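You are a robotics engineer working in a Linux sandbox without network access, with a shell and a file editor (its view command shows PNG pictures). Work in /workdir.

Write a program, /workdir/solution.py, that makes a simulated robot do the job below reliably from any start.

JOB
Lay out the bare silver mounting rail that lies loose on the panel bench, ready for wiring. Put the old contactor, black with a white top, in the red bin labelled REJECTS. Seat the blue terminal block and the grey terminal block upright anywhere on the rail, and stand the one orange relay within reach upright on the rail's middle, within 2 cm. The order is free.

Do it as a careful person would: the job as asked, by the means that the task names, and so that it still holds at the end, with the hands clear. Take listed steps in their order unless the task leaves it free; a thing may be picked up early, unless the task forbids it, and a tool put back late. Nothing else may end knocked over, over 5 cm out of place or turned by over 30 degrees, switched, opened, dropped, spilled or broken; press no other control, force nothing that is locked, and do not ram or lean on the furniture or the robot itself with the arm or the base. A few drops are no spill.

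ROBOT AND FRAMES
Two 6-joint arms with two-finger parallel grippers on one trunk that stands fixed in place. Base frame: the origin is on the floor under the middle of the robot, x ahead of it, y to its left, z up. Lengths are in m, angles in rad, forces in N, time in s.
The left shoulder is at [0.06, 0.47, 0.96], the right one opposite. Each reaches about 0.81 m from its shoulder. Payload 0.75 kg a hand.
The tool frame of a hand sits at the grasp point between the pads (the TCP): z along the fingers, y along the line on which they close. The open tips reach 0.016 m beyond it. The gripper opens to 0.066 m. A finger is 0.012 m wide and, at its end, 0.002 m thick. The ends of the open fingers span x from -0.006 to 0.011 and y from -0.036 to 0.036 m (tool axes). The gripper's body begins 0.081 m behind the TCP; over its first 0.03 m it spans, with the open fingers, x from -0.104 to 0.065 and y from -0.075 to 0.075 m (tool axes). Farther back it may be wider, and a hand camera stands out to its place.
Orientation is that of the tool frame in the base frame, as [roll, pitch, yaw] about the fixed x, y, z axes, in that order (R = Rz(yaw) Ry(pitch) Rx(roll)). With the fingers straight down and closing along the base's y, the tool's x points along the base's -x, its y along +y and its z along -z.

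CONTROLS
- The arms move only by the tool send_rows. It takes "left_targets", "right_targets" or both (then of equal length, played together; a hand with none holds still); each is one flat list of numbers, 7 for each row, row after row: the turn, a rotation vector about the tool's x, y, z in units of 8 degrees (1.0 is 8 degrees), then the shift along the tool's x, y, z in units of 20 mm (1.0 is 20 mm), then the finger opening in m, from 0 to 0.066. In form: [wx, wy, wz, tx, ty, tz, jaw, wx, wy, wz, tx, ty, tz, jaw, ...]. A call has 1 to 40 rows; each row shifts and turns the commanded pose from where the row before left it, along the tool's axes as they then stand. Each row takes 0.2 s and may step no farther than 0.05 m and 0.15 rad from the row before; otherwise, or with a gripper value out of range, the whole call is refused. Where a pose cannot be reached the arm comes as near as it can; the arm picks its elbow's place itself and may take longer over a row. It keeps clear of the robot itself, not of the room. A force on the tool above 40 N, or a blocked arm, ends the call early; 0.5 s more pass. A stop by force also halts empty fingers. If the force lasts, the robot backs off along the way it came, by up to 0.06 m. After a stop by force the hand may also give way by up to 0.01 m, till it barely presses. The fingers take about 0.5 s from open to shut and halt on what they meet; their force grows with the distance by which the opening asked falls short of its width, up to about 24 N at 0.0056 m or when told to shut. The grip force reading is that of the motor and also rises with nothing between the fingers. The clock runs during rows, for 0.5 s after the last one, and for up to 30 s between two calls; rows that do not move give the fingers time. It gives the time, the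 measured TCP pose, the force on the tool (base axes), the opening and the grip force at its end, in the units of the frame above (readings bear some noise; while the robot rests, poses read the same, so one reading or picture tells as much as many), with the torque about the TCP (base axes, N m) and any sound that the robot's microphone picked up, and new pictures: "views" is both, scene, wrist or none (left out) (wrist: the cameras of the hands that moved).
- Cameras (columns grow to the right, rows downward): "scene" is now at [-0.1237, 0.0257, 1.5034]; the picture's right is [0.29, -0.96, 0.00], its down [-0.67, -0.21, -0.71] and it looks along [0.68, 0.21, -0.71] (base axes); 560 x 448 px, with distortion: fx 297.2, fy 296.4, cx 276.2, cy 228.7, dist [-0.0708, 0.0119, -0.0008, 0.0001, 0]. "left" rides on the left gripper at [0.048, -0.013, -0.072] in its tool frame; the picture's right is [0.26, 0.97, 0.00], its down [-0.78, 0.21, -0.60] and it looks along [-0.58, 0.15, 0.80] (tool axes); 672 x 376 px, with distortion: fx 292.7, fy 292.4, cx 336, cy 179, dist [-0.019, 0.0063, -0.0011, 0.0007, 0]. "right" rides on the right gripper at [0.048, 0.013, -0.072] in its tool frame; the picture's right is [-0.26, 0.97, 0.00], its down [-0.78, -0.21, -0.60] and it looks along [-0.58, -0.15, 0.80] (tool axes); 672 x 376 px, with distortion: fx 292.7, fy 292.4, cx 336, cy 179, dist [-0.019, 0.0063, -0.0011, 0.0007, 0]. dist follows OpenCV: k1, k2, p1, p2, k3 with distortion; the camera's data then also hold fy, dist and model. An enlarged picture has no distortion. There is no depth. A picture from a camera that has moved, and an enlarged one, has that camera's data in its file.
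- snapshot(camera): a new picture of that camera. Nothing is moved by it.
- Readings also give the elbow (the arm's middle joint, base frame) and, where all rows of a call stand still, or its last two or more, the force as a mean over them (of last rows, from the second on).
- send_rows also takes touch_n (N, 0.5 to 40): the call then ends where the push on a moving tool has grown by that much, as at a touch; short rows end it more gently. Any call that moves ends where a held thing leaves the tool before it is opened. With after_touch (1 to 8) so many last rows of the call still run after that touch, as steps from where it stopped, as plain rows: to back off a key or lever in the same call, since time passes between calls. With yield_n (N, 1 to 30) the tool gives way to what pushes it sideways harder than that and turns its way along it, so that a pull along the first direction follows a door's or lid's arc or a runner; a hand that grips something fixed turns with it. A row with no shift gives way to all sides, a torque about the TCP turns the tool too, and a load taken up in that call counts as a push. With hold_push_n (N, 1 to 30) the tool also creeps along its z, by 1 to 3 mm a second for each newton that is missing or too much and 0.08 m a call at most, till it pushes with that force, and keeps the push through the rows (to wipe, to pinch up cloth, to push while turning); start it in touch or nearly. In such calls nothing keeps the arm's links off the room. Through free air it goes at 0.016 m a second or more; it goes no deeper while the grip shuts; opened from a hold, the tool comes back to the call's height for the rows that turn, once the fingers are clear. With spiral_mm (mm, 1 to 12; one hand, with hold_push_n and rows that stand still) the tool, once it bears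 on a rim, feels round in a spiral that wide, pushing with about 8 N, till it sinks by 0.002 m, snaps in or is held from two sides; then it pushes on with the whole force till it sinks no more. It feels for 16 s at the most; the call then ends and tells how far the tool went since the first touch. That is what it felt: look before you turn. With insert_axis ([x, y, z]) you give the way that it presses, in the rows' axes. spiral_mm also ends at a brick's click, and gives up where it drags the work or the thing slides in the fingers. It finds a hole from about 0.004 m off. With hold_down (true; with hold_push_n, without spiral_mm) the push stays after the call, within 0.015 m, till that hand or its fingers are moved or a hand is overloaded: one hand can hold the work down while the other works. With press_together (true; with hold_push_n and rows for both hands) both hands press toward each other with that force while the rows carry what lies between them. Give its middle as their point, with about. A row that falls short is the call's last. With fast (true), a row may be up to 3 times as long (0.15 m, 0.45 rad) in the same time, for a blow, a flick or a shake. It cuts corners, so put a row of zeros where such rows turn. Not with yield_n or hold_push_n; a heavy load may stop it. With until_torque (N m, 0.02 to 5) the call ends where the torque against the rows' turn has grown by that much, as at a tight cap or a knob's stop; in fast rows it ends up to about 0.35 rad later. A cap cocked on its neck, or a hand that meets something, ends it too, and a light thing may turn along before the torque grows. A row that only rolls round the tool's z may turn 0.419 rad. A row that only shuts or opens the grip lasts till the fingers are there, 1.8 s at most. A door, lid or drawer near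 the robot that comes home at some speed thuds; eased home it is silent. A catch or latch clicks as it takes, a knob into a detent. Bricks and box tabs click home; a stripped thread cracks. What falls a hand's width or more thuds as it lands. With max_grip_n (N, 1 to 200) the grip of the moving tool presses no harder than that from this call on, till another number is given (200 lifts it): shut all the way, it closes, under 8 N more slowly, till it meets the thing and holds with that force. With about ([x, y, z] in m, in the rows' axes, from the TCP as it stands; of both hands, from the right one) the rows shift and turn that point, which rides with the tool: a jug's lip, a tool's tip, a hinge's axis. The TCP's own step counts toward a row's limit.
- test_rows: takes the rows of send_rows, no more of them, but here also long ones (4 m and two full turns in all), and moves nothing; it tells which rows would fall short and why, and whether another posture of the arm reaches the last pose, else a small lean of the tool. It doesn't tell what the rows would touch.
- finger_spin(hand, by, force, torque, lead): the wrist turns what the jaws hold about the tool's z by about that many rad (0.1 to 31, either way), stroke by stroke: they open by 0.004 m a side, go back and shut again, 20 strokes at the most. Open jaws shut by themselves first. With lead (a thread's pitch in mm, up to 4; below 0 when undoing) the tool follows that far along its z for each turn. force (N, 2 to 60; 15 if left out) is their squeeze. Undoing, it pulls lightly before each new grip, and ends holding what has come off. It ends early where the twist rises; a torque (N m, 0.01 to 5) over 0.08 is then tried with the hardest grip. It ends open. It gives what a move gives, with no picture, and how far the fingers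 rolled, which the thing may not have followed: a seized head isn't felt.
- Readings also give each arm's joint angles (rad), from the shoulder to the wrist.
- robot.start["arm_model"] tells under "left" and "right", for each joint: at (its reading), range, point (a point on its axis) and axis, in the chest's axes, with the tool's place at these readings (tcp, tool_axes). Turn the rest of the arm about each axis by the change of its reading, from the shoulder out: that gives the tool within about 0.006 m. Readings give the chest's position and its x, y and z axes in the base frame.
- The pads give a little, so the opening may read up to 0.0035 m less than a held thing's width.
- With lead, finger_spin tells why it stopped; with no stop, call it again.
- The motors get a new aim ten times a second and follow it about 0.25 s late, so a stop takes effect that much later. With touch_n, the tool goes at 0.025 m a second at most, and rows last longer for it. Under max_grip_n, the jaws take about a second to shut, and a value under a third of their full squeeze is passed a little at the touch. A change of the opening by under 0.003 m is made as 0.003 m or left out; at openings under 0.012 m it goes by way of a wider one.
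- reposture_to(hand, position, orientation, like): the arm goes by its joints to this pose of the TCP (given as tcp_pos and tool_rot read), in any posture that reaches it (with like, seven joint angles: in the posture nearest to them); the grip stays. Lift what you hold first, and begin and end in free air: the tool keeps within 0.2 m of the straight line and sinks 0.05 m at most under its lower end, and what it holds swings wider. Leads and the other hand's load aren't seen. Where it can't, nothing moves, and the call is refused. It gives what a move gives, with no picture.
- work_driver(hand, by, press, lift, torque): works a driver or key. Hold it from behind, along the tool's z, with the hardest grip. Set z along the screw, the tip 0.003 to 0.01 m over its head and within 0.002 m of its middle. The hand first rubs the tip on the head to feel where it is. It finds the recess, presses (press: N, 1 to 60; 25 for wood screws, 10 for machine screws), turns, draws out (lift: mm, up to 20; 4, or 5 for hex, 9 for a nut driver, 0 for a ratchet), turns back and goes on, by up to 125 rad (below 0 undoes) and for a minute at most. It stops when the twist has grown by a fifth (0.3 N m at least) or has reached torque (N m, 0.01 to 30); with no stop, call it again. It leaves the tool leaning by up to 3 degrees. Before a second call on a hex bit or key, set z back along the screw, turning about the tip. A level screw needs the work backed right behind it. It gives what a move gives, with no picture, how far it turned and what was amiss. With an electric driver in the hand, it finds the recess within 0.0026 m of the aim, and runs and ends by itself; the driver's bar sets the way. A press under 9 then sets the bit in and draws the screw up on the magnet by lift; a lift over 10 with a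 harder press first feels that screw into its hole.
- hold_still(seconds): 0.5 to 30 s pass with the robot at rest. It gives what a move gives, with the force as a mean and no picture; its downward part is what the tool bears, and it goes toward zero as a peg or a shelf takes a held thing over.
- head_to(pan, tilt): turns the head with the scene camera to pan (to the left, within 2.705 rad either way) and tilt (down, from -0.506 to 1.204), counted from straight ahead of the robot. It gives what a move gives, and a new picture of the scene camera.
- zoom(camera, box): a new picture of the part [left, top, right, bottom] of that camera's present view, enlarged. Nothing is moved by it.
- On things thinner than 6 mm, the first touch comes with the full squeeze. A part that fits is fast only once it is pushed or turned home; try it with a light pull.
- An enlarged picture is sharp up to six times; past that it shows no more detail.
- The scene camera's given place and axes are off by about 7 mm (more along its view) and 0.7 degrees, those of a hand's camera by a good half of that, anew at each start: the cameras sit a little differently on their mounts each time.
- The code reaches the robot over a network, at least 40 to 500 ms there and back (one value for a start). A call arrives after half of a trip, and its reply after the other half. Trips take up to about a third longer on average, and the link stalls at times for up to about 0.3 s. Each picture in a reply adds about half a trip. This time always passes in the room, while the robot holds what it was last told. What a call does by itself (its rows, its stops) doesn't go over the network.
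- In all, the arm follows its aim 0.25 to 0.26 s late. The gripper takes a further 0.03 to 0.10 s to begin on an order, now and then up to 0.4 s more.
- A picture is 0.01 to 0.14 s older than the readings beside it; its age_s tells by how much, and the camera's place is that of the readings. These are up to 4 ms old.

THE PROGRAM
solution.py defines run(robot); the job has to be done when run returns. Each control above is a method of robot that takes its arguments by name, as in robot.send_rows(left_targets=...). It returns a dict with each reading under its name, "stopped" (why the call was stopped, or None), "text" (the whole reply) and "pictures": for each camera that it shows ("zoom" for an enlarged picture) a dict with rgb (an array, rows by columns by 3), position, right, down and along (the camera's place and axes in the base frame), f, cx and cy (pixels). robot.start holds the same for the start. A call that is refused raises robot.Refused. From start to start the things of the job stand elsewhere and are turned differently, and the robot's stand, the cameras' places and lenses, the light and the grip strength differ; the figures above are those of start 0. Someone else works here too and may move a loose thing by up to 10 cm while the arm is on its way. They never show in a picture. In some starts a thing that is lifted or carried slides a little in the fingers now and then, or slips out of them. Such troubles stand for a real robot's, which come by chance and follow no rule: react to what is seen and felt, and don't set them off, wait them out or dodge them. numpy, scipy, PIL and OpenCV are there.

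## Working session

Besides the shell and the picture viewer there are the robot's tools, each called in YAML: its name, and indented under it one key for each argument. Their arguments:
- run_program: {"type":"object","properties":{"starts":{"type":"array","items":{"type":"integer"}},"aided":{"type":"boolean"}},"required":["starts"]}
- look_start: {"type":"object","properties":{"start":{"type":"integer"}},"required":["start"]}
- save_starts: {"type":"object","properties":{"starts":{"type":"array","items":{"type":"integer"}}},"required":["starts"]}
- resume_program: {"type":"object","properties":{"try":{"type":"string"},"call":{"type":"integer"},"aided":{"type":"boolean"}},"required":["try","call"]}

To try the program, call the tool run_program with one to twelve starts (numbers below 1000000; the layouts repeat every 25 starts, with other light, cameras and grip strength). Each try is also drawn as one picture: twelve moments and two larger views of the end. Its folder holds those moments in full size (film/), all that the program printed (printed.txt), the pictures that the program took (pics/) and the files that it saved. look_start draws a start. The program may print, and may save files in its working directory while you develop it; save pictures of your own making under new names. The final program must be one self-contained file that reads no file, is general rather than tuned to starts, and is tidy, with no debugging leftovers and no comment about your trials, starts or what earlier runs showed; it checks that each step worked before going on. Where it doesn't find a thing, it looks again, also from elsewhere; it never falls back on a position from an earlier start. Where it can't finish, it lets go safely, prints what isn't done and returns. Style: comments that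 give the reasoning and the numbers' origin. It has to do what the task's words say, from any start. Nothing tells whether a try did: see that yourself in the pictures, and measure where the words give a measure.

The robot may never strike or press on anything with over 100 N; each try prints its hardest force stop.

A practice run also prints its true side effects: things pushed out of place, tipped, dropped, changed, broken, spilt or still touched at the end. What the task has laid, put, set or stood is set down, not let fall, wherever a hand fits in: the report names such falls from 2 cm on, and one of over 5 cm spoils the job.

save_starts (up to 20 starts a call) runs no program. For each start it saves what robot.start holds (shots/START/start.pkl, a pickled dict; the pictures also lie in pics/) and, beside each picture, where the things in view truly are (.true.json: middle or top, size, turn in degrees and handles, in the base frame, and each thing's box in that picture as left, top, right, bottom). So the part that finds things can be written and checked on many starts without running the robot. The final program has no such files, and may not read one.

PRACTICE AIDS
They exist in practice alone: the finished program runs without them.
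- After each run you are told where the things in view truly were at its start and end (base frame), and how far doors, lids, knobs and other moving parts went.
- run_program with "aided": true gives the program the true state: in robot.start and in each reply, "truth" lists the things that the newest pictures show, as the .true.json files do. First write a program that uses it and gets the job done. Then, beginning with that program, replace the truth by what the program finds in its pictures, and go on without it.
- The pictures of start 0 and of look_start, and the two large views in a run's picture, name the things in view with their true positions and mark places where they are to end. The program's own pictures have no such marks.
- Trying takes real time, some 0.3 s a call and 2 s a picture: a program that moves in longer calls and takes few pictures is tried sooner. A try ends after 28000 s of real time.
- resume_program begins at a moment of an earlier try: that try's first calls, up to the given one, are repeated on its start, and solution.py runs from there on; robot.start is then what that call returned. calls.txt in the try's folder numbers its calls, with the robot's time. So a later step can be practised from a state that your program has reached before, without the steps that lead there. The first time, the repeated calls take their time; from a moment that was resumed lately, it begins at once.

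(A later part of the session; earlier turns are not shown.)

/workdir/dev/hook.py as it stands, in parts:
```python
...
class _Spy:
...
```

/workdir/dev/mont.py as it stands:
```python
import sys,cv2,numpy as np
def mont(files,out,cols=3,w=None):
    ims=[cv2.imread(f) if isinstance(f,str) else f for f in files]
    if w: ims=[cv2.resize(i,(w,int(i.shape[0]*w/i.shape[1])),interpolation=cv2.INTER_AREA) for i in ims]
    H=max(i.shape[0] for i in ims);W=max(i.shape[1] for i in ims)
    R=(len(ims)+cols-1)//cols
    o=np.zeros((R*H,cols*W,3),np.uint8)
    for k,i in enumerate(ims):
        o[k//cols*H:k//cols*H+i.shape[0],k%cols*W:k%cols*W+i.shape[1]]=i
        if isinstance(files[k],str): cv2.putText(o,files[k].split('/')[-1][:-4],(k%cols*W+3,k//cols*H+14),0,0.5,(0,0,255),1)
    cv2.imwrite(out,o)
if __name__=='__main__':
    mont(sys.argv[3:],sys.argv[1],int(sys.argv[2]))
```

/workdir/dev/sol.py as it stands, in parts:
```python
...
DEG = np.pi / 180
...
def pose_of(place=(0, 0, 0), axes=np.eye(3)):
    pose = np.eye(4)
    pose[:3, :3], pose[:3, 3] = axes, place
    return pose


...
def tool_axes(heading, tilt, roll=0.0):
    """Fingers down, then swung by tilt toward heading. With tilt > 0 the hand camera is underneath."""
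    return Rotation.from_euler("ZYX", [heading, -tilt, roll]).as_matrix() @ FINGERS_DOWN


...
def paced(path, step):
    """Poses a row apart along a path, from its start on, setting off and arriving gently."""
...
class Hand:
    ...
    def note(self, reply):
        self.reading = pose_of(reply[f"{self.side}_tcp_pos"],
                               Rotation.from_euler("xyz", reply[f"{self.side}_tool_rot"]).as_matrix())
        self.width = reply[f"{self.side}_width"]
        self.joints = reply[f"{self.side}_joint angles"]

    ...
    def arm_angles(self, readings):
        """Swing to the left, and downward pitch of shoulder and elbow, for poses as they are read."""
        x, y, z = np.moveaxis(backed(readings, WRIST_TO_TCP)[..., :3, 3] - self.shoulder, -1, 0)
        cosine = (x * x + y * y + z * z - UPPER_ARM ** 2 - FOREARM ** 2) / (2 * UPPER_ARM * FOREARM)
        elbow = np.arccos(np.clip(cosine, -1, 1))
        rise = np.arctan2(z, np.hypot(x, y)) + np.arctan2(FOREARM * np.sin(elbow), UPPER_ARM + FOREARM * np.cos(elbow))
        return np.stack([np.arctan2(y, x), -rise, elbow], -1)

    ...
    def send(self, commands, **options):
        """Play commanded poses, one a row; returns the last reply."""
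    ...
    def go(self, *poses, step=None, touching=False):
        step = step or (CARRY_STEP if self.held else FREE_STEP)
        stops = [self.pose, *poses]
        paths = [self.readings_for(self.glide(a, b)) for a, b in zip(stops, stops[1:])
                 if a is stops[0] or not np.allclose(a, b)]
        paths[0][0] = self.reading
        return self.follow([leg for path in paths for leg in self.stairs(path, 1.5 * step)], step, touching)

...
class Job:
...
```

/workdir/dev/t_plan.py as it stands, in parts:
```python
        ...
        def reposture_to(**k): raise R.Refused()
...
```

```bash
cd /workdir && cat dev/hook.py dev/build.sh dev/util.py dev/rep.py; ls; ls runs 2>/dev/null | tail -30
```

```text
# ================= DEV HOOKS =================
import time as _t, pickle as _pk, traceback as _tb
np.set_printoptions(precision=1, suppress=True, linewidth=200)
_LOG = open("dev.txt", "w"); _N = [0]; _LAST = {}
def _p(*a): print(*a, file=_LOG, flush=True)
def _draw(view, things, tag):
    im = np.clip(view.rgb[:, :, ::-1], 0, 255).astype(np.uint8).copy()
    for k in range(len(things)):
        o = outline(view, things, k)
        if o is None: continue
        t, ok = find_edges(view, o, 3)
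        for uv, g, tt in zip(o.pixels, ok, t):
            cv2.circle(im, tuple(int(v) for v in uv.round()), 1, (0, 255, 255) if g and abs(tt) < 1.5 else (255, 0, 255), -1)
    _N[0] += 1; cv2.imwrite(f"v{_N[0]:03d}_{tag}.jpg", im); return _N[0]
def _wrap(cls, name):
    def deco(f):
        old = getattr(cls, name)
        setattr(cls, name, lambda self, *a, **k: f(old, self, *a, **k))
    return deco
def _yaw(T): return np.degrees(np.arctan2(T[1, 0], T[0, 0]))
@_wrap(Hand, "picture")
def _(old, self):
    _LAST["view"] = old(self); return _LAST["view"]
@_wrap(Hand, "look")
def _(old, self, focus=None, **k):
    p0, g0, ok = self.pose, self.grip, False
    state = ({a: b for a, b in vars(self).items() if a not in ("robot", "bench")}, dict(self.bench.poses), focus, k)
    try:
        r = old(self, focus, **k); ok = True if r else None; return r
    finally:
        v = _LAST["view"]; T = v.pose @ inv(self.mount)
        th = things_of(self.bench.poses) + [(finger_shape(round(self.width, 4)), T)] + ([(SHAPES[self.held], T @ self.grip)] if self.held else [])
        n = _draw(v, th, "look"); names = list(self.bench.poses) + ["fing", "held"]
        pic = dict(_LAST["reply"]["pictures"][self.side]); pic["rgb"] = cv2.imencode(".png", pic["rgb"])[1]
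        _pk.dump((state, pic, {a: b for a, b in _LAST["reply"].items() if a != "pictures"}), open(f"look{n:03d}.pkl", "wb"))
        sc = " ".join(f"{names[i][:4]}{s:.2f}/{c}" for i in range(len(th)) for s, c in [agreement(v, th, i)] if c >= 15)
        _p(f"  look{n} {focus} {'far' if k.get('far') else ''} {'' if ok else 'UNSEEN' if ok is None else 'FAIL'} dp", (T - p0)[:3, 3] * 1e3, "dr", np.degrees(turn_vector(T @ inv(p0))), sc,
           *(("dgrip", (self.grip - g0)[:3, 3] * 1e3, np.degrees(turn_vector(self.grip @ inv(g0))), f"low {(lowest_of(self.held, T @ self.grip) - BENCH_Z) * 1e3:.1f} lean {np.degrees(lean_of(T @ self.grip)):.1f}") if self.held else ()))
@_wrap(Hand, "calibrate")
def _(old, self):
    m = self.mount; old(self); _p("calib", self.side, (self.mount - m)[:3, 3] * 1e3)
@_wrap(Hand, "follow")
def _(old, self, legs, *a, **k):
    r = old(self, legs, *a, **k); path = np.concatenate(legs)
    _p(f"    go {norm((path[-1] - path[0])[:3, 3]) * 1e3:.0f}mm miss", (self.reading - path[-1])[:3, 3] * 1e3, f"{np.degrees(angle_between(self.reading, path[-1])):.1f}deg d{norm(self.wrist_of(self.pose)) * 1e3:.0f} legs {len(legs)} F{norm(r[self.side + '_force']):.0f}", f"t={r['t']:.0f}", "lead", (self.lead * 1e3).round().astype(int), "sh", (self.breakaway[:, 1] * 1e3).round().astype(int),
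       "SHORT" if "short" in r["text"] else "")
    return r
@_wrap(Hand, "set_fingers")
def _(old, self, o, *a, **k):
    old(self, o, *a, **k); _p(f"  fingers {o * 1e3:.0f} -> {self.width * 1e3:.1f}")
@_wrap(Bench, "overview")
def _(old, self):
    _LAST["ov"] = old(self); return _LAST["ov"]
@_wrap(Bench, "survey")
def _(old, self):
    t = _t.time(); sc = old(self); n = _draw(_LAST["ov"], things_of(self.poses), "survey")
    _p(f"survey{n}", " | ".join(f"{k[:4]} {sc.get(k, 9):.2f} {T[0,3]*1e3:.0f},{T[1,3]*1e3:.0f},{(lowest_of(k,T)-BENCH_Z)*1e3:.0f} y{_yaw(T):.0f} l{np.degrees(lean_of(T)):.0f}{' DONE' if k in BASES and self.is_done(k) else ''}" for k, T in self.poses.items()), "MISSING" if len(self.poses) < 6 else "", f"{_t.time() - t:.0f}s")
    _pk.dump((self.poses, self.top, self.clutter), open(f"map{n:03d}.pkl", "wb")); return sc
@_wrap(Job, "move")
def _(old, self, name, m):
    T = tool_at(self.bench.poses[name], m.grasp)
    _p(f"MOVE {name} {m.hand.side} cost {m.cost:.1f} w{m.grasp.width * 1e3:.0f} gc{m.grasp.cost:.0f} skew {np.degrees(m.grasp.skew):.0f} tilt {-np.degrees(np.arcsin(T[2, 0])):.0f} reach {norm(m.hand.wrist_of(T)):.3f} -> {m.base}", m.goal[:2, 3] * 1e3)
    return old(self, name, m)
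@_wrap(Job, "take")
def _(old, self, *a):
    try: return old(self, *a)
    except Trouble as e: _p(" TROUBLE(take)", e); raise
@_wrap(Job, "set_down")
def _(old, self, hand, m, *a, **k):
    _p(f" SET cost {m.cost:.1f} {m.base}", m.goal[:2, 3] * 1e3 if m.hand else None)
    try: return old(self, hand, m, *a, **k)
    except Trouble as e: _p(" TROUBLE(set)", e); raise
@_wrap(Job, "look_around")
def _(old, self):
    _p("AROUND", self.bench.missing()); old(self); _p(" still", self.bench.missing())
@_wrap(Hand, "anchor")
def _(old, self):
    r = self.reading; old(self); _p("    ANCHOR", (self.reading - r)[:3, 3] * 1e3, _LAST.get("reply", {}).get("stopped") or "")
_J = []
class _Spy:
    def __init__(s, r): s.r = r; s.start = r.start
    def __getattr__(s, n): return getattr(s.r, n)
    def send_rows(s, **k):
        r = s.r.send_rows(**k); _LAST["reply"] = r
        _J.append((k, {a: b for a, b in r.items() if a != "pictures"})); return r
    def reposture_to(s, **k):
        try: r = s.r.reposture_to(**k)
        except s.r.Refused as e: _p("    REFUSED", e); raise
        _J.append((k, {a: b for a, b in r.items() if a != "pictures"})); return r
_run = run
def run(robot):
    try: _run(_Spy(robot))
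    except Exception: _p(_tb.format_exc()); __import__('sys').tracebacklimit = 0; raise
    finally: _pk.dump(({a: b for a, b in robot.start.items() if a != "pictures"}, _J), open("rows.pkl", "wb"))
#!/bin/bash
# build.sh [final]
cd /workdir; cat src/[0-9]_*.py > dev/sol.py
if [ "$1" = final ]; then cp dev/sol.py solution.py; else cat dev/sol.py dev/hook.py $1 > solution.py; fi
python3 -m py_compile solution.py; rm -rf __pycache__
import sys,pickle,glob,time,json; sys.path.insert(0,'/workdir/dev')
from sol import *
from mont import mont
np.set_printoptions(precision=1,suppress=True,linewidth=170)
def truth_poses(tr):
    out={};bl=[]
    for t in tr:
        c=t.get('centre',t.get('top')); n=t['name']
        if n not in('contactor','terminal block','mounting rail','relay','rejects bin','picking bin'): continue
        T=pose_of((c[0],c[1],BENCH_Z),turn((0,0,np.radians(t['yaw']))))
        if n=='terminal block': bl.append(T)
        else: out[{'mounting rail':'rail','rejects bin':'bin','picking bin':'bin'}.get(n,n)]=T
    if len(bl)==2: out['blue block'],out['grey block']=bl
    return out
def draw(view,things,scale=1):
    im=cv2.resize(np.clip(view.rgb[:,:,::-1],0,255).astype(np.uint8),None,fx=scale,fy=scale,interpolation=cv2.INTER_CUBIC)
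    for k in range(len(things)):
        o=outline(view,things,k)
        if o is None: continue
        t,ok=find_edges(view,o,3)
        for uv,g,tt in zip(o.pixels,ok,t):
            p=((uv+0.5)*scale-0.5).round().astype(int)
            cv2.circle(im,tuple(int(v) for v in p),1,(0,255,255) if g and abs(tt)<1.5 else (255,0,255),-1)
    return im
def yaw(T): return np.degrees(np.arctan2(T[1,0],T[0,0]))
def replay(f):
    (state,poses,focus,k),pic,reply=pickle.load(open(f,'rb'))
    pic=dict(pic); pic['rgb']=cv2.imdecode(pic['rgb'],1)
    class R:
        start={'head pan, tilt':[0,0]}
        def send_rows(**k): return {**reply,'pictures':{state['side']:pic}}
    b=Bench(R); b.poses=poses
    h=Hand.__new__(Hand); vars(h).update(state); h.robot=R; h.bench=b
    def picture():
        h.note(reply); h.v=View(pic,close=True); h.v.pose=h.mount; return h.v
    h.picture=picture
    return h,focus,k
def shown(h):
    T=h.v.pose@inv(h.mount)
    return things_of(h.bench.poses)+[(finger_shape(round(h.width,4)),T)]+([(SHAPES[h.held],T@h.grip)] if h.held else [])
def load_pic(f):
    d=json.load(open(f[:-4]+'.json')); d['rgb']=cv2.imread(f)[:,:,::-1].copy(); return d
import sys,glob,re
for d in sorted(glob.glob(f'/workdir/runs/{sys.argv[1]}_*'),key=lambda d:int(d.split('start')[1])):
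    L=open(d+'/dev.txt').read().split('\n'); o=[]
    for l in L:
        if l.startswith('MOVE'):
            m=re.match(r'MOVE (\w+).* (left|right) cost (\S+) w(\d+) gc(\S+) skew (\S+) tilt (\S+) reach (\S+) -> (\w+)',l); o.append(f'{m[1][:4]}/{m[2][0]} c{float(m[3]):.0f} t{m[7]}'+(f' w56' if m[4]=='56' else '')+(f' s{m[6]}' if m[6] not in('0','-0') else '')+('>spot' if m[9]=='None' else ''))
        elif 'TROUBLE' in l: o.append('['+l.strip()[8:60]+']')
        elif 'Error' in l: o.append(l)
        elif 'UNSEEN' in l: o.append('unseen')
        elif 'SHORT' in l: o.append('short')
        elif 'MISSING' in l: o.append('MISSING')
    last=[l for l in L if l.startswith('survey')][-1:] or ['']
    print(d.split('start')[1],'L',int(d.split('start')[1])%25,'done',last[0].count('DONE'),'|',', '.join(o))
dev
pics
runs
shots
solution.py
src
start0
012_start120
012_start121
012_start37
013_start107
013_start111
013_start114
013_start115
013_start116
013_start119
013_start120
013_start121
014_start111
015_start111
015_start115
015_start119
015_start120
016_start141
016_start144
017_start200
017_start201
017_start202
017_start203
017_start204
017_start206
017_start207
017_start208
017_start209
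017_start210
017_start215
017_start220
```

```bash
cd /workdir && python3 dev/rep.py 017 | cut -c1-900; echo; sed -n 1,140p runs/017_start215/dev.txt | cut -c1-220
```

```text
200 L 0 done 4 | cont/l c9 t37, rela/r c3 t30, grey/r c14 t38 s30, blue/r c6 t45
201 L 1 done 4 | cont/r c32 t-7>spot, cont/l c18 t53, blue/r c3 t30, grey/r c28 t45 w56, rela/r c2 t22
202 L 2 done 4 | cont/l c23 t60, cont/l c23 t60, unseen, [set) the contactor has slid too far in the fingers], [set) the contactor could not be lined up], unseen, rela/r c4 t30, grey/r c10 t45, blue/l c13 t30 s30
203 L 3 done 4 | cont/r c25 t15>spot, rela/r c3 t30, grey/r c15 t45 s15, blue/l c13 t37 s15, cont/l c10 t52
204 L 4 done 4 | cont/r c18 t15>spot, cont/l c3 t23, rela/r c6 t30, grey/r c5 t22, blue/l c3 t37, [set) the bin is not where it was]
206 L 6 done 4 | cont/l c7 t45, rela/r c4 t38, grey/r c13 t37 w56, blue/l c2 t23
207 L 7 done 4 | cont/l c19 t60, unseen, unseen, unseen, cont/l c19 t60, grey/l c14 t37 s15, rela/r c7 t45, blue/l c2 t23
208 L 8 done 4 | cont/l c7 t45, rela/r c4 t37, grey/r c17 t53, [set) the rail is not where it was], blue/r c12 t23
209 L 9 done 4 | cont/l c20 t-52, grey/l c4 t38, rela/r c7 t45, blue/r c12 t45
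210 L 10 done 1 | cont/r c46 t23>spot, cont/l c27 t60, cont/l c24 t-52, rela/r c2 t22, blue/l c3 t15, grey/l c14 t45, [set) the left arm was stopped], [set) the left arm was stopped], grey/l c10 t38, [set) the grey block has slid too far in the fingers], grey/l c9 t45, rela/r c18 t45, [set) the relay could not be lined up], rela/r c16 t45, unseen, unseen, unseen, unseen, rela/r c16 t45, [set) the rail is not where it was], rela/r c18 t45, [set) the relay could not be lined up], unseen, unseen, unseen, rela/r c16 t45, grey/r c94 t-22 w56>spot, unseen, unseen, unseen, unseen, unseen, grey/r c74 t0>spot, unseen, unseen, unseen, unseen, unseen, grey/r c74 t8>spot, unseen, unseen, unseen, unseen, unseen, grey/r c74 t8>spot, unseen, unseen, unseen, unseen, unseen, grey/r c74 t8>spot, unseen, unseen, unseen, unseen, unseen, grey/r c74 t8>spot, unseen, unseen, unseen, unseen, unseen, grey/r c74 
215 L 15 done 2 | grey/l c13 t37 w56, rela/r c3 t37, cont/r c62 t60>spot, unseen, unseen, unseen, cont/l c40 t53, unseen, [set) the left arm was stopped], unseen, [set) the left arm was stopped], MISSING, cont/r c60 t45>spot, unseen, [take) the contactor is not where it was], MISSING, cont/r c62 t45>spot, unseen, [take) the contactor is not where it was], MISSING, cont/r c60 t45>spot, unseen, [take) the contactor is not where it was], MISSING, cont/r c64 t45>spot, [take) the contactor is not where it was], MISSING, unseen, blue/l c22 t30>spot, MISSING, cont/r c80 t-37>spot, unseen, [take) the contactor is not where it was], MISSING, cont/r c71 t-53>spot, unseen, [take) the contactor is not where it was], MISSING, cont/r c125 t45>spot, unseen, [take) the contactor is not where it was], MISSING, cont/r c74 t-53>spot, unseen, [take) the contactor is not where it was], MISSING, cont/r c61 t4
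220 L 20 done 4 | cont/r c31 t37>spot, cont/l c15 t-53, grey/r c38 t52 s30, [take) the grey block is farther than it seemed], grey/l c45 t52>spot, rela/r c6 t30, blue/l c10 t45

    ANCHOR [-0.4  0.2  0.1] 
    ANCHOR [-0.1  0.2 -0.1] 
    go 651mm miss [0.3 0.4 0.7] 0.6deg d504 legs 7 F19 t=16 lead [  2   2 -16] sh [-45   2] 
calib left [-3.2  3.3  5.8]
    go 185mm miss [-0.1  0.2  0.4] 0.5deg d503 legs 2 F15 t=22 lead [ -2   3 -18] sh [-45   3] 
calib right [-0.8  1.2 -3.2]
survey1 bin 1.00 792,406,0 y133 l0 | blue 0.95 434,161,0 y115 l0 | cont 0.90 601,-61,0 y73 l0 | rela 0.97 545,-125,0 y37 l0 | rail 1.00 446,32,0 y155 l0 | grey 0.94 635,135,0 y87 l0  10s
MOVE grey block left cost 13.4 w56 gc7 skew 0 tilt 37 reach 0.564 -> rail [510.    2.9]
    go 753mm miss [-4.7 -0.7 -5.1] 1.4deg d516 legs 19 F6 t=75 lead [ 0 -1  0] sh [-45  -1] 
  look2 grey block far  dp [-3.9 19.3 -3.8] dr [-2.3  1.5  3.8] bin0.94/51 grey1.00/77 fing1.00/128
    go 61mm miss [ 1.1 -0.  -2.2] 0.2deg d560 legs 8 F6 t=87 lead [ 0 -5  2] sh [-45  -5] 
  look3 grey block   dp [ 0.2  0.5 -0. ] dr [-0.2 -0.1 -0.1] bin0.00/48 grey0.98/115 fing1.00/128
    go 13mm miss [-0.8  0.1 -1. ] 0.4deg d565 legs 6 F7 t=96 lead [ 2 -7  0] sh [-45  -7] 
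  look4 grey block   dp [-0.1  0.3 -0.3] dr [-0. -0.  0.] bin0.88/33 grey0.99/125 fing1.00/128
    go 30mm miss [-1.4 -1.7 -2.2] 0.2deg d577 legs 12 F12 t=114 lead [  4 -10   1] sh [-45 -10] 
    go 3mm miss [ 1.8 -1.5  2.1] 0.6deg d578 legs 1 F12 t=116 lead [  2 -40  -3] sh [-45 -10] 
    go 3mm miss [ 1.4 -0.5 -2.4] 0.0deg d577 legs 2 F16 t=118 lead [  1 -29  11] sh [-55 -10] 
    go 3mm miss [-0.7  1.5 -8. ] 0.7deg d575 legs 2 F8 t=122 lead [  1 -30   4] sh [-64 -10] 
  look5 grey block   dp [0.5 0.3 0.7] dr [ 0.  -0.2  0. ] grey0.90/202 fing1.00/118
    go 8mm miss [0.6 1.4 0.9] 0.2deg d577 legs 1 F12 t=124 lead [ -2 -48  -3] sh [-64 -10] 
  look6 grey block   dp [ 0.3 -0.3  0.4] dr [-0.2  0.1 -0.1] grey0.94/165 fing1.00/116
  fingers 0 -> 54.9
    go 29mm miss [ 2.3 -2.9  8.9] 1.4deg d578 legs 1 F23 t=129 lead [  0 -58  -2] sh [-58 -10] 
 SET cost 2.6 rail [382.8  61.4]
    go 289mm miss [-0.3  0.3  3.5] 0.4deg d426 legs 15 F7 t=156 lead [-1 -5 12] sh [-58  -5] 
  look7 rail far  dp [-7.7 -0.4 -1.5] dr [ 0.4 -0.2 -0. ] blue0.96/92 cont0.69/17 rela0.89/19 rail1.00/21 fing0.97/82 held0.89/162 dgrip [-0.   0.   0.2] [-0.2  0.4 -0.2] low 49.0 lean 0.8
    go 42mm miss [-0.6  0.1 -0. ] 0.1deg d444 legs 2 F15 t=160 lead [ 3 -4 -4] sh [-58  -4] 
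  look8 rail   dp [1.  0.3 0.4] dr [-0.1 -0.3  0. ] blue0.99/91 cont0.68/30 rela0.84/19 rail1.00/22 fing0.99/82 held0.94/162 dgrip [-0.1  0.   0.1] [-0.2 -0.2 -0.1] low 31.8 lean 0.5
    go 12mm miss [-0.3  0.6 -0.8] 0.5deg d440 legs 1 F7 t=162 lead [ 1 -3  8] sh [-58  -3] 
  look9 rail   dp [ 0.4  0.4 -0.4] dr [0.2 0.1 0.1] blue1.00/56 cont0.73/48 rela0.95/22 rail1.00/16 fing0.99/80 held0.95/183 dgrip [-0.1 -0.  -0.1] [-0.1 -0.7  0.1] low 18.1 lean 0.9
    go 14mm miss [ 1.5 -0.3  2.7] 0.7deg d440 legs 1 F9 t=165 lead [3 1 5] sh [-58  -3] 
  look10 rail   dp [ 0.5 -0.1  0.1] dr [ 0.  -0.1 -0. ] blue1.00/49 cont0.72/55 rela0.96/23 rail0.92/20 fing1.00/80 held0.94/162 dgrip [0.1 0.  0. ] [ 0.   0.7 -0. ] low 7.3 lean 0.1
  fingers 66 -> 65.8
    go 53mm miss [ 1.8 -0.1  7.8] 1.1deg d436 legs 1 F18 t=171 lead [ -4 -45   9] sh [-45  -3] 
    go 769mm miss [-1.  -0.1 -1.4] 0.6deg d516 legs 3 F20 t=181 lead [  2   6 -20] sh [-45   6] 
survey11 bin 1.00 792,406,0 y133 l0 | blue 0.95 434,161,-0 y115 l0 | cont 0.90 601,-61,-0 y73 l0 | rela 0.97 545,-125,0 y37 l0 | rail 0.99 446,32,0 y155 l0 | grey 0.92 386,61,8 y66 l0 DONE  3s
MOVE relay right cost 3.3 w35 gc0 skew 0 tilt 37 reach 0.482 -> rail [446.2  32.2]
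    go 690mm miss [-2.4 -0.3 -3.8] 1.0deg d426 legs 3 F8 t=199 lead [ 0 -2  3] sh [-45  -2] 
  look12 relay far  dp [-9.5 21.9  3.8] dr [-0.1 -2.2  0.7] cont0.91/100 rela0.99/113 rail1.00/133 fing0.98/108
    go 54mm miss [0.5 0.8 1.1] 0.7deg d463 legs 2 F18 t=203 lead [ -4   1 -22] sh [-45   1] 
  look13 relay   dp [-0.7 -1.  -1. ] dr [-0. -0. -0.] cont0.90/105 rela0.97/138 rail1.00/80 fing0.93/108
    go 16mm miss [ 0.1 -0.1 -2.2] 0.4deg d471 legs 1 F18 t=206 lead [  1  -4 -19] sh [-45  -4] 
  look14 relay   dp [-0.  -0.1  0.4] dr [-0.1  0.  -0. ] cont0.92/107 rela0.96/162 rail1.00/76 fing0.93/108
    go 29mm miss [0.1 1.  0.5] 0.1deg d485 legs 1 F20 t=209 lead [ -1  -6 -13] sh [-45  -6] 
  look15 relay   dp [ 0.4  0.9 -0.2] dr [-0.2  0.2  0.1] cont0.89/116 rela0.97/208 rail0.94/38 fing0.87/103
  fingers 0 -> 35.1
    go 29mm miss [ 0.4  1.  -1.3] 0.1deg d486 legs 1 F12 t=214 lead [ -2 -49 -11] sh [-49  -6] 
 SET cost 2.8 rail [446.3  32.7]
    go 172mm miss [-0.8 -1.3 -1.6] 0.7deg d522 legs 5 F8 t=223 lead [ 0 -9  7] sh [-49  -9] 
  look16 rail far  dp [ 5.   2.4 -2.7] dr [ 0.6 -0.7 -0.9] bin0.86/63 blue1.00/16 cont0.92/72 rail1.00/121 grey0.95/63 fing0.96/54 held0.88/210 dgrip [-0.3 -0.2  0.2] [ 0.2 -0.7  0. ] low 44.1 lean 1.0
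    go 29mm miss [-1.2 -2.3 -3.8] 0.6deg d542 legs 7 F10 t=234 lead [ 1 -6 -8] sh [-49  -6] 
  look17 rail   dp [-1.2  0.7 -0.7] dr [-0.3  0.2  0.2] bin0.99/91 rail0.97/135 grey0.74/68 fing0.99/53 held0.86/210 dgrip [ 0.  -0.  -0.1] [ 0.1 -0.   0.1] low 26.8 lean 0.8
    go 8mm miss [-0.9 -0.2 -0.6] 0.2deg d542 legs 2 F8 t=239 lead [-2 -5 -4] sh [-49  -5] 
  look18 rail   dp [-0.1 -0.  -0.2] dr [-0.2  0.2  0.1] bin0.97/92 rail0.95/148 grey0.75/58 fing1.00/52 held0.86/210 dgrip [ 0.2 -0.  -0.3] [0.1 0.5 0. ] low 18.3 lean 1.6
    go 14mm miss [1.4 1.7 3.4] 0.7deg d536 legs 1 F21 t=243 lead [ -4 -15   2] sh [-49  -5] 
  look19 rail   dp [-1.9 -1.4  1.7] dr [-0.  -0.1 -0. ] bin0.98/95 rail0.91/163 grey0.99/35 fing1.00/53 held0.86/210 dgrip [ 1.4  0.3 -1.3] [-0.5  3.1 -0.2] low 9.1 lean 2.6
    go 9mm miss [3.3 2.  7.5] 1.0deg d529 legs 8 F22 t=260 lead [ -2 -12  10] sh [-49  -5] 
  look20 rail   dp [-0.   0.1 -0.7] dr [ 0.1  0.1 -0.1] bin0.98/63 rail0.93/155 grey0.96/36 fing0.96/52 held0.92/211 dgrip [-0.   0.1 -0.1] [-0.3 -0.  -0.2] low 8.1 lean 1.0
    go 12mm miss [ 1.3 -0.3 -0.8] 0.1deg d528 legs 4 F12 t=269 lead [ -1 -18  -2] sh [-52  -5] 
  look21 rail   dp [ 1.   0.6 -1.1] dr [0.1 0.  0. ] bin0.98/52 rail0.97/143 grey0.94/50 fing0.93/54 held0.90/209 dgrip [-1.2 -0.2  1.4] [ 0.4 -2.6  0.2] low 16.1 lean 3.7
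    go 4mm miss [ 0.6 -0.3 -1.1] 0.1deg d539 legs 4 F4 t=276 lead [ 2 -7 -2] sh [-52  -7] 
  look22 rail   dp [ 0.2  0.2 -0.2] dr [-0.3  0.2  0. ] bin0.95/91 rail0.97/146 grey0.69/62 fing0.97/53 held0.88/210 dgrip [-0.1 -0.1  0.1] [ 0.3 -0.3  0.1] low 18.2 lean 0.0
    go 14mm miss [-0.2 -0.1  4.3] 0.4deg d535 legs 1 F10 t=280 lead [ 1 -9 -5] sh [-52  -7] 
  look23 rail   dp [-0.5 -0.  -0.1] dr [ 0.2 -0.2  0.1] bin0.96/97 rail0.86/170 grey0.96/35 fing0.99/53 held0.91/211 dgrip [ 2.   0.4 -1.8] [-0.7  4.4 -0.2] low 7.9 lean 3.8
  fingers 59 -> 59.0
    go 53mm miss [-1.3  2.2  0.4] 0.1deg d530 legs 12 F12 t=307 lead [ -4 -19   1] sh [-54  -7] 
    go 835mm miss [-0.6 -0.1  4.1] 1.4deg d501 legs 16 F18 t=338 lead [  0   6 -25] sh [-54   6] 
survey24 bin 1.00 792,406,0 y133 l0 | blue 1.00 434,161,-0 y115 l0 | cont 0.88 601,-61,-0 y73 l0 | rail 0.96 447,33,-0 y155 l0 | grey 0.92 387,61,8 y66 l0 DONE | rela 0.88 447,32,8 y67 l0 DONE  3s
MOVE contactor right cost 62.1 w41 gc1 skew 0 tilt 60 reach 0.550 -> None [424. -64.]
    go 744mm miss [-3.4  0.4 -9.2] 1.4deg d497 legs 7 F7 t=362 lead [ 0 -4 -4] sh [-54  -4] 
  look25 contactor far  dp [-8.9 -6.2 -9.1] dr [-0.9  1.9 -0.5] bin1.00/38 cont0.93/165 rail1.00/57 rela0.95/96 fing0.92/110
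    go 64mm miss [-1.7 -2.6 -4.1] 1.1deg d534 legs 4 F15 t=368 lead [  3  -3 -13] sh [-54  -3] 
  look26 contactor   dp [1.4 0.9 0.9] dr [ 0.2  0.1 -0.4] bin1.00/62 cont0.71/170 rela0.67/19 fing0.89/110
    go 15mm miss [0.4 0.7 1.3] 0.4deg d543 legs 6 F6 t=379 lead [ 2 -2 -6] sh [-54  -2] 
  look27 contactor   dp [-0.5  0.3 -0.2] dr [ 0.  -0.4 -0. ] bin0.00/53 blue0.90/21 cont0.82/192 rela0.32/19 fing0.88/110
    go 30mm miss [-0.2 -0.6 -3. ] 0.4deg d556 legs 10 F9 t=397 lead [ 3 -6 -9] sh [-54  -6] 
    go 3mm miss [1.8 2.  5.7] 1.1deg d558 legs 1 F7 t=400 lead [  2 -40 -25] sh [-52  -6] 
    go 6mm miss [-2.3  2.2  4.1] 0.5deg d555 legs 2 F11 t=403 lead [ -2 -12  -5] sh [-46  -6] 
    go 5mm miss [-0.7  0.8  0.6] 0.4deg d554 legs 2 F5 t=406 lead [ -3   0 -13] sh [-46   0] 
  look28 contactor   dp [ 0.  -0.   0.2] dr [-0.1 -0.1 -0.1] blue0.90/29 cont0.84/256 fing0.89/93
  fingers 0 -> 41.6
    go 26mm miss [-1.   0.4  2.6] 0.3deg d552 legs 6 F8 t=421 lead [ -5 -15 -16] sh [-59  -8] 
 SET cost 52.2 None [424. -64.]
    go 212mm miss [-1.8  5.2  1.7] 1.3deg d511 legs 21 F5 t=463 lead [ -2 -13   4] sh [-59 -13] 
  look29 None far UNSEEN dp [ 2.2 13.   8.3] dr [ 0.9 -0.7  0.4] rela0.49/17 fing0.90/47 held0.85/255 dgrip [ 0.6 -0.  -0.3] [-0.2  1.  -0.3] low 33.4 lean 2.5
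    go 46mm miss [-0.1  0.2 -2.1] 0.3deg d509 legs 3 F2 t=470 lead [ -6 -19   7] sh [-59 -19] 
  look30 None far UNSEEN dp [ 0.   0.  -0.4] dr [-0.1  0.   0. ] fing0.89/48 held0.91/258 dgrip [-0.8  0.1  0.6] [ 0.  -1.3  0.2] low 21.2 lean 1.3
    go 10mm miss [0.1 1.1 2. ] 0.3deg d508 legs 1 F6 t=472 lead [ -6 -18  12] sh [-59 -18] 
  look31 None  UNSEEN dp [ 0.3 -0.5  0.4] dr [-0. -0.  0.] fing0.97/48 held0.88/258 dgrip [-0.1 -0.1  0.1] [ 0.1 -0.1  0. ] low 13.9 lean 1.5
    go 17mm miss [ 0.5 -0.1 -0.5] 0.4deg d504 legs 1 F5 t=476 lead [ -7 -20   9] sh [-59 -18] 
  look32 None   dp [-1.4  9.6  8.9] dr [ 0.6 -0.2  0.3] rela0.71/42 fing0.89/46 held0.75/259 dgrip [-0.9 -0.1 -0.4] [0.2 0.1 0.1] low 5.8 lean 0.8
    go 13mm miss [-1.4  1.6  6.4] 0.9deg d494 legs 1 F23 t=479 lead [-11 -46   8] sh [-59 -18] 
  look33 None   dp [-1.  4.  0.] dr [0.1 0.  0.1] rela0.97/38 fing0.93/47 held0.79/259 dgrip [-1.  -0.1  0.4] [ 0.1 -1.3 -0. ] low 3.4 lean 1.6
    go 12mm miss [-2.   5.8  9.2] 2.3deg d493 legs 1 F22 t=483 lead [-20 -10  15] sh [-59 -18] 
  look34 None   dp [0.4 0.5 0.1] dr [ 0.1 -0.   0. ] rela0.98/43 fing0.89/48 held0.85/258 dgrip [ 1.5 -0.4  0.1] [ 0.1  1.  -0.4] low 1.3 lean 1.0
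  fingers 66 -> 65.5
    go 48mm miss [ 0.   0.4 -8.2] 0.7deg d497 legs 1 F9 t=489 lead [ -1 -51 -11] sh [-51 -10] 
    go 758mm miss [-4.8  3.2  3. ] 0.9deg d493 legs 7 F19 t=505 lead [  4  11 -24] sh [-51  11] 
survey35 bin 1.00 792,406,0 y133 l0 | blue 1.00 434,161,-0 y115 l0 | rail 0.96 447,33,-0 y155 l0 | grey 0.92 387,61,8 y66 l0 DONE | rela 0.88 447,32,7 y67 l0 DONE | cont 0.92 427,-58,0 y-16 l0  2s
MOVE contactor left cost 40.1 w41 gc3 skew 0 tilt 53 reach 0.548 -> bin [766.6 404.2]
    go 860mm miss [-3.6 -0.9 -8. ] 1.6deg d508 legs 7 F6 t=529 lead [-1 -7 15] sh [-45  -7] 
  look36 contactor far  dp [-2.  -0.4 -4. ] dr [-0.4 -0.  -0.4] bin0.99/65 blue0.94/17 rail0.97/59 grey0.97/90 rela0.89/104 cont0.87/158 fing0.96/128
    go 58mm miss [-1.1  2.2 -3.8] 0.5deg d532 legs 4 F7 t=535 lead [ 4 -6  1] sh [-45  -6] 
  look37 contactor   dp [ 1.7 -0.3 -0.4] dr [ 0.1  0.2 -0.1] bin1.00/79 rail0.98/56 rela0.89/165 cont0.78/179 fing0.96/128
    go 13mm miss [-0.  -1.   0.4] 0.4deg d540 legs 4 F6 t=543 lead [ 3 -5  2] sh [-45  -5] 
  look38 contactor   dp [ 0.4  0.1 -0.1] dr [ 0.1  0.1 -0. ] bin0.99/51 rail0.99/49 rela0.91/181 cont0.78/202 fing0.97/128
    go 30mm miss [ 0.5 -0.6 -0.9] 0.1deg d550 legs 8 F7 t=558 lead [  3 -10   6] sh [-45 -10] 
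  look39 contactor   dp [-0.9  1.1  1.1] dr [-0.9 -0.3 -0.3] rail0.98/23 rela0.91/160 cont0.65/264 fing0.96/126
    go 1mm miss [ 0.9 -1.8  3.9] 0.5deg d558 legs 4 F6 t=565 lead [ -2 -10  13] sh [-45 -10] 
    go 4mm miss [-0.4 -2.7 -0.2] 0.4deg d557 legs 2 F13 t=568 lead [  0 -25  10] sh [-50 -10] 
    go 3mm miss [-0.9 -0.4 -3.9] 0.5deg d555 legs 2 F13 t=572 lead [  3 -30  18] sh [-60 -10] 
    go 4mm miss [ 1.6 -3.3  4.9] 1.1deg d558 legs 1 F9 t=574 lead [  3 -62   4] sh [-62 -10] 
  look40 contactor   dp [0.6 0.1 0.2] dr [0.2 0.1 0.1] bin0.93/28 rela0.86/146 cont0.68/266 fing0.93/111
    go 6mm miss [ 0.2  2.5 -3. ] 0.5deg d552 legs 2 F12 t=578 lead [  1 -20   7] sh [-60 -10] 
    go 4mm miss [0.6 1.  0.3] 0.3deg d554 legs 2 F5 t=581 lead [-2 -8  5] sh [-60  -8] 
  look41 contactor   dp [-0.4  0.3 -0.2] dr [-0.2 -0.3  0.1] rail1.00/37 rela0.91/163 cont0.75/280 fing0.92/128
  fingers 0 -> 41.6
    go 27mm miss [ 0.2 -1.8  8.4] 1.0deg d556 legs 1 F12 t=586 lead [ -2 -73  -3] sh [-73 -16] 
 SET cost 33.7 bin [766.7 404.7]
    go 589mm miss [-0.3 -0.3 -9.4] 1.0deg d589 legs 32 F17 t=642 lead [  2 -20 -11] sh [-73 -20] 
  look42 bin far UNSEEN dp [ 0.1 -0.  -0.5] dr [ 0. -0.  0.] fing0.89/64 held0.85/316 dgrip [-0.4 -0.2  0.1] [ 0.7 -1.1  0.6] low 87.8 lean 0.8
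    ANCHOR [-1.2  0.6 -1.9] stopped in row 14 (left hand): the force on the tool passed its limit at 40 N (the readings are from after the stop); the commanded pose is now the measured one
 TROUBLE(set) the left arm was stopped
    ANCHOR [-0.9  0.1 -1.7] stopped in row 10 (left hand): the force on the tool passed its limit at 40 N (the readings are from after the stop); the commanded pose is now the measured one
    ANCHOR [-1.9 -0.1 -0.6] stopped in row 12 (left hand): the force on the tool passed its limit at 40 N (the readings are from after the stop); the commanded pose is now the measured one
    go 559mm miss [-0.4  2.5 -2.1] 0.6deg d569 legs 31 F5 t=707 lead [ -4 -12  -8] sh [-73 -12] 
 SET cost 35.7 bin [766.6 404.2]
    go 572mm miss [ 0.8  1.1 -6.1] 0.5deg d592 legs 32 F3 t=771 lead [  1 -22   1] sh [-73 -22] 
  look43 bin far UNSEEN dp [ 0.1  0.1 -0.3] dr [-0.1  0.  -0.1] fing0.91/62 held0.81/274 dgrip [-2.9  0.8  1.5] [-0.7 -3.6  0.2] low 91.5 lean 3.1
    ANCHOR [-0.1  0.  -1.4] stopped in row 10 (left hand): the force on the tool passed its limit at 40 N (the readings are from after the stop); the commanded pose is now the measured one
 TROUBLE(set) the left arm was stopped
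    ANCHOR [-0.5  0.  -1.1] stopped in row 6 (left hand): the force on the tool passed its limit at 40 N (the readings are from after the stop); the commanded pose is now the measured one
    ANCHOR [-0.7  0.  -0.8] stopped in row 9 (left hand): the force on the tool passed its limit at 40 N (the readings are from after the stop); the commanded pose is now the measured one
    ANCHOR [-0.8 -0.1 -0.8] stopped in row 11 (left hand): the force on the tool passed its limit at 40 N (the readings are from after the stop); the commanded pose is now the measured one
    ANCHOR [-0.4 -0.2 -0.9] stopped in row 3 (left hand): the force on the tool passed its limit at 40 N (the readings are from after the stop); the commanded pose is now the measured one
    ANCHOR [-0.2  0.6 -4.7] stopped in row 10 (left hand): the force on the tool passed its limit at 40 N (the readings are from after the stop); the commanded pose is now the measured one
    ANCHOR [-0.7 -0.3 -0.4] stopped in row 16 (left hand): the force on the tool passed its limit at 40 N (the readings are from after the stop); the commanded pose is now the measured one
    ANCHOR [ 0.   0.2 -1.9] stopped in row 25 (left hand): the force on the tool passed its limit at 40 N (the readings are from after the stop); the commanded pose is now the measured one
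  fingers 66 -> 65.5
    go 50mm miss [ 1.7 -0.7 -7.1] 0.5deg d595 legs 14 F26 t=826 lead [  0 -29  -7] sh [-58 -14] 
```

```bash
cd /workdir && cat dev/t12.py dev/t15.py; grep -n "reposture" runs/017_start215/calls.txt | head -20; sed -n 60,110p runs/017_start215/calls.txt | cut -c1-200
```

```text
from util import *
for run in sorted(glob.glob(f'../runs/{sys.argv[1]}_*')):
  st,J=pickle.load(open(run+'/rows.pkl','rb'))
  for side in SHOULDERS:
    h=Hand.__new__(Hand); h.shoulder=SHOULDERS[side]
    rd=lambda r:pose_of(r[side+'_tcp_pos'],Rotation.from_euler('xyz',r[side+'_tool_rot']).as_matrix())
    cmd=rd(st); prev=st
    for i,(k,r) in enumerate(J):
        if k.get('hand')==side: cmd=pose_of(k['position'],Rotation.from_euler('xyz',k['orientation']).as_matrix()); prev=r
        if side+'_targets' not in k: continue
        C=[cmd]
        for row in np.reshape(k[side+'_targets'],(-1,7)): C.append(C[-1]@pose_of(row[3:6]*.02,turn(row[:3]*8*DEG)))
        if r['stopped']:
            n=int(r['stopped'].split()[3]); a=h.arm_angles(rd(r)); A=((h.arm_angles(np.array(C))-a)*1e3).round().astype(int)[max(n-6,0):n+1]
            print(run[-3:],side[0],i,f"row {n} w{r[side+'_width']*1e3:.0f} el {a[2]:.2f} z{rd(r)[2,3]:.2f} sh",A[:,1],'el',A[:,2])
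        cmd=C[-1]; prev=r
# joint torques (from the force reading) against the leads
from util import *
def table(run,side):
    st,J=pickle.load(open(f'{run}/rows.pkl','rb'))
    h=Hand.__new__(Hand); h.shoulder=SHOULDERS[side]
    rd=lambda r:pose_of(r[side+'_tcp_pos'],Rotation.from_euler('xyz',r[side+'_tool_rot']).as_matrix())
    cmd=rd(st); out=[]
    for i,(k,r) in enumerate(J):
        if k.get('hand')==side: cmd=pose_of(k['position'],Rotation.from_euler('xyz',k['orientation']).as_matrix())
        elif side+'_targets' in k:
            for row in np.reshape(k[side+'_targets'],(-1,7)): cmd=cmd@pose_of(row[3:6]*.02,turn(row[:3]*8*DEG))
        else: continue
        if r['stopped'] or 'out of reach' in r['text']: continue
        T=rd(r); a=h.arm_angles(T); lead=wrap(h.arm_angles(cmd)-a)
        ax=turn(a[0]*UP)[:,1]; F=np.array(r[side+'_force']); M=np.array(r[side+'_moment'])
        tq=lambda p: ax@(M+np.cross(T[:3,3]-p,F))
        W=backed(T,0.2)[:3,3]
        fl=inv(h.forearm(*a))@T; fc=inv(h.forearm(*h.arm_angles(cmd)))@cmd
        wl=turn_vector(fc@inv(fl))
        out.append((i,r[side+'_width'],a[2],*lead[1:]*1e3,wl[1]*1e3,tq(h.shoulder),tq(np.array(r[side+'_elbow'])),tq(W),norm(F)))
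    return np.array(out)
if __name__=='__main__':
    np.set_printoptions(precision=2,suppress=True,linewidth=170,threshold=100000)
    A=table('../runs/'+sys.argv[1],sys.argv[2])
    print('call width el  leadsh leadel leadw  tsh tel tw F'); print(A[(A[:,0]>=int(sys.argv[3]))&(A[:,0]<=int(sys.argv[4]))])
    for j in(0,1,2):
        X=np.column_stack([A[:,3+j],np.ones(len(A))]); c=np.linalg.lstsq(X,A[:,6+j],rcond=None)[0]; print(c*[1e3,1],(A[:,6+j]-X@c).std())
1:1 0.8 s reposture_to
2:2 1.6 s reposture_to
155:155 646.9 s reposture_to
157:157 650.3 s reposture_to
159:159 654.0 s reposture_to
178:178 775.6 s reposture_to
180:180 778.3 s reposture_to
182:182 781.5 s reposture_to
184:184 785.2 s reposture_to
186:186 787.4 s reposture_to
188:188 790.9 s reposture_to
190:190 795.6 s reposture_to
192:192 801.9 s reposture_to
60 223.7 s send_rows
61 232.6 s send_rows
62 233.9 s send_rows
63 234.7 s send_rows
64 239.1 s send_rows
65 239.9 s send_rows
66 242.7 s send_rows
67 243.5 s send_rows
68 252.9 s send_rows
69 259.7 s send_rows
70 260.5 s send_rows
71 268.6 s send_rows
72 269.4 s send_rows
73 276.5 s send_rows
74 277.2 s send_rows
75 280.1 s send_rows
76 280.9 s send_rows
77 283.2 s send_rows
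78 291.8 s send_rows
79 300.4 s send_rows
80 306.8 s send_rows
81 315.4 s send_rows
82 323.9 s send_rows
83 332.5 s send_rows
84 337.9 s send_rows
85 338.0 s zoom
86 354.3 s send_rows
87 362.5 s send_rows
88 363.2 s send_rows
89 368.1 s send_rows
90 368.9 s send_rows
91 377.7 s send_rows
92 379.1 s send_rows
93 379.9 s send_rows
94 388.7 s send_rows
95 397.3 s send_rows
96 399.5 s send_rows
97 402.9 s send_rows
98 405.9 s send_rows
99 406.7 s send_rows
100 408.4 s send_rows
101 417.0 s send_rows
102 421.0 s send_rows
103 421.8 s send_rows
104 432.7 s send_rows
105 441.3 s send_rows
106 449.9 s send_rows
107 458.5 s send_rows
108 463.2 s send_rows
109 464.0 s send_rows
110 469.9 s send_rows
```

View /workdir/runs/017_start215/v042_look.jpg

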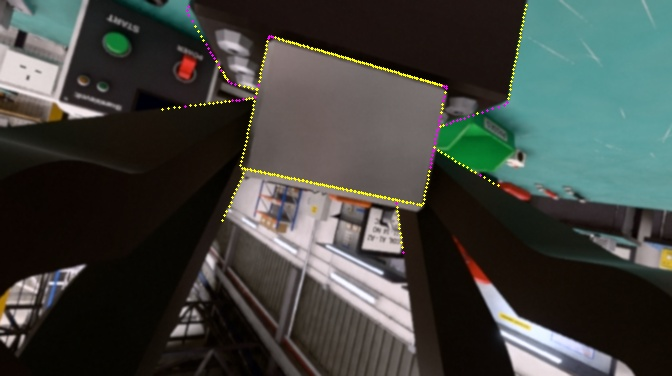

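```bash
cd /workdir && cp -r src dev/src_v017 && cat > dev/x_rep.py <<'EOF'

def run(robot):
    job = Job(_Spy(robot)); h = job.hands[0]; R = job.bench.robot
    h.go(h.gate)
    def rep(T, tag):
        try:
            r = R.reposture_to(hand="left", position=T[:3,3].tolist(), like=list(h.joints), orientation=Rotation.from_matrix(T[:3,:3]).as_euler("xyz").tolist())
            h.note(r); h.command = T
            print(tag, "t", r["t"], "stopped", r["stopped"], "F", np.round(r["left_force"],0), "miss", ((h.reading-T)[:3,3]*1e3).round(1), "el", round(h.arm_angles(h.reading)[2],2))
            return r
        except R.Refused as e: print(tag, "REFUSED", e)
    def at(d, z):
        ax = tool_axes(0, 53*DEG)
        w = h.shoulder + np.array([np.sqrt(d*d-(z-0.96)**2), 0, z-0.96])
        return pose_of(w + 0.2*ax[:,2], ax)
    for k in range(2):
        r = rep(at(0.50,1.22), "near")
        r = rep(at(0.600,1.22), "out")
        if k == 0: print(r["text"])
        r = rep(at(0.600,1.25), "up")
        r = rep(at(0.52,1.25), "in")
        r = rep(at(0.603,1.22), "out")
        r = rep(at(0.52,1.22), "in")
    r = rep(at(0.600,1.22), "out")
    try: h.send(list(paced(np.array([h.command, at(0.52,1.22)]), 0.02))); print("rows fine")
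    except Trouble as e: print("rows:", e)
EOF
dev/build.sh dev/x_rep.py
```

```text
(no output)
```

run_program:
  starts: [0]

```text
start 0: the program ran to its end; ended at 44 s after 18 calls; force stops 0; side effects: none; picture: runs/018_start0/film.png
truly, at the start (base frame, m): contactor middle [0.431, -0.065, 0.9], turned -135.0 degrees; terminal block middle [0.308, 0.068, 0.882], turned 128.0 degrees; mounting rail middle [0.491, -0.02, 0.864], turned -56.0 degrees; terminal block middle [0.599, -0.121, 0.882], turned 148.0 degrees; relay middle [0.492, -0.13, 0.887], turned 74.0 degrees
truly, at the end (base frame, m): contactor middle [0.431, -0.065, 0.9], turned -135.0 degrees; terminal block middle [0.308, 0.068, 0.882], turned 128.0 degrees; mounting rail middle [0.491, -0.02, 0.864], turned -56.0 degrees; terminal block middle [0.599, -0.121, 0.882], turned 148.0 degrees; relay middle [0.492, -0.13, 0.887], turned 74.0 degrees; picking bin middle [0.651, 0.287, 0.895], turned 102.0 degrees; insulated screwdriver middle [0.858, 0.221, 0.874], turned -135.0 degrees
near t 18.9 stopped None F [-9.  2.  0.] miss [-1.8  0.9 -7.2] el 1.21
out t 21.0 stopped None F [-30.   0. -10.] miss [  0.4   1.  -11.1] el 0.3
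t: 21.0
left_tcp_pos: [0.7609, 0.471, 1.0885]
left_tool_rot: [3.138, 0.904, -3.138]
left_force: [-30.1, 0.5, -9.7]
left_moment: [0.09, -0.37, 0.06]
left_width: 0.0661
left_gripper_force: 0.0
left_joint angles: [0.0, 0.798, 0.0, 0.485, -0.009, 0.955, 0.007]
left_elbow: [0.3159, 0.47, 1.127]
right_tcp_pos: [0.2677, -0.1121, 1.118]
right_tool_rot: [-3.134, -0.005, -3.14]
right_force: [-0.2, 1.1, -0.4]
right_moment: [0.11, -0.1, 0.0]
right_width: 0.0661
right_gripper_force: 0.1
right_joint angles: [1.045, 0.229, 0.0, 1.075, 0.002, 1.847, 1.044]
right_elbow: [0.1232, -0.3612, 1.2391]
chest position: [-0.0001, 0.0001, 0.9601]
chest axes: [[1.0, 0.0, 0.0], [0.0, 1.0, 0.0], [0.0, 0.0, 1.0]]
head pan, tilt: [0.298, 0.784]
up t 22.2 stopped None F [ 3.  0. -7.] miss [  8.4   0.7 -43.6] el 0.3
in t 24.2 stopped None F [23.  1.  7.] miss [  6.3   0.7 -27.2] el 1.08
out t 26.3 stopped None F [-27.   0.  -8.] miss [  1.    0.3 -11.3] el 0.2
in t 28.3 stopped None F [24.  0.  3.] miss [  5.5   0.2 -29.2] el 1.08
near t 29.5 stopped None F [20.  2.  4.] miss [  5.6   0.5 -26.8] el 1.2
out t 31.6 stopped None F [-30.  -1. -10.] miss [  0.4   0.3 -10.8] el 0.29
up t 32.8 stopped None F [13. -0. -2.] miss [  8.3   0.2 -41.5] el 0.3
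in t 34.8 stopped None F [22. -0.  6.] miss [  6.3   0.1 -27.3] el 1.08
out t 36.8 stopped None F [-28.  -0. -10.] miss [  0.1   0.1 -10.8] el 0.22
in t 39.0 stopped None F [23.  0.  4.] miss [  5.3  -0.1 -29.5] el 1.08
out t 40.9 stopped None F [-30.  -1. -10.] miss [  0.4   0.1 -11.5] el 0.3
rows fine
```

```bash
cd /workdir && python3 - <<'EOF'
s=open('dev/x_rep.py').read()
s=s[:s.index("    for k in range(2):")]+'''    for d in (0.600, 0.597, 0.590):
      for way in ("rows", "rep"):
        rep(at(0.50,1.22), "near"); rep(at(d,1.22), "out"); rep(at(d,1.27), "up")
        if way == "rep": rep(at(0.52,1.27), "IN")
        else:
            try: h.send(list(paced(np.array([h.command, at(0.52,1.27)]), 0.02))); print("ROWS fine")
            except Trouble as e: print("ROWS:", e)
    rep(at(0.50,1.22), "near"); rep(at(0.6,1.22), "out"); rep(at(0.6,1.27), "up"); rep(at(0.595,1.27), "small in")
'''
open('dev/x_rep.py','w').write(s)
EOF
dev/build.sh dev/x_rep.py
```

```text
(no output)
```

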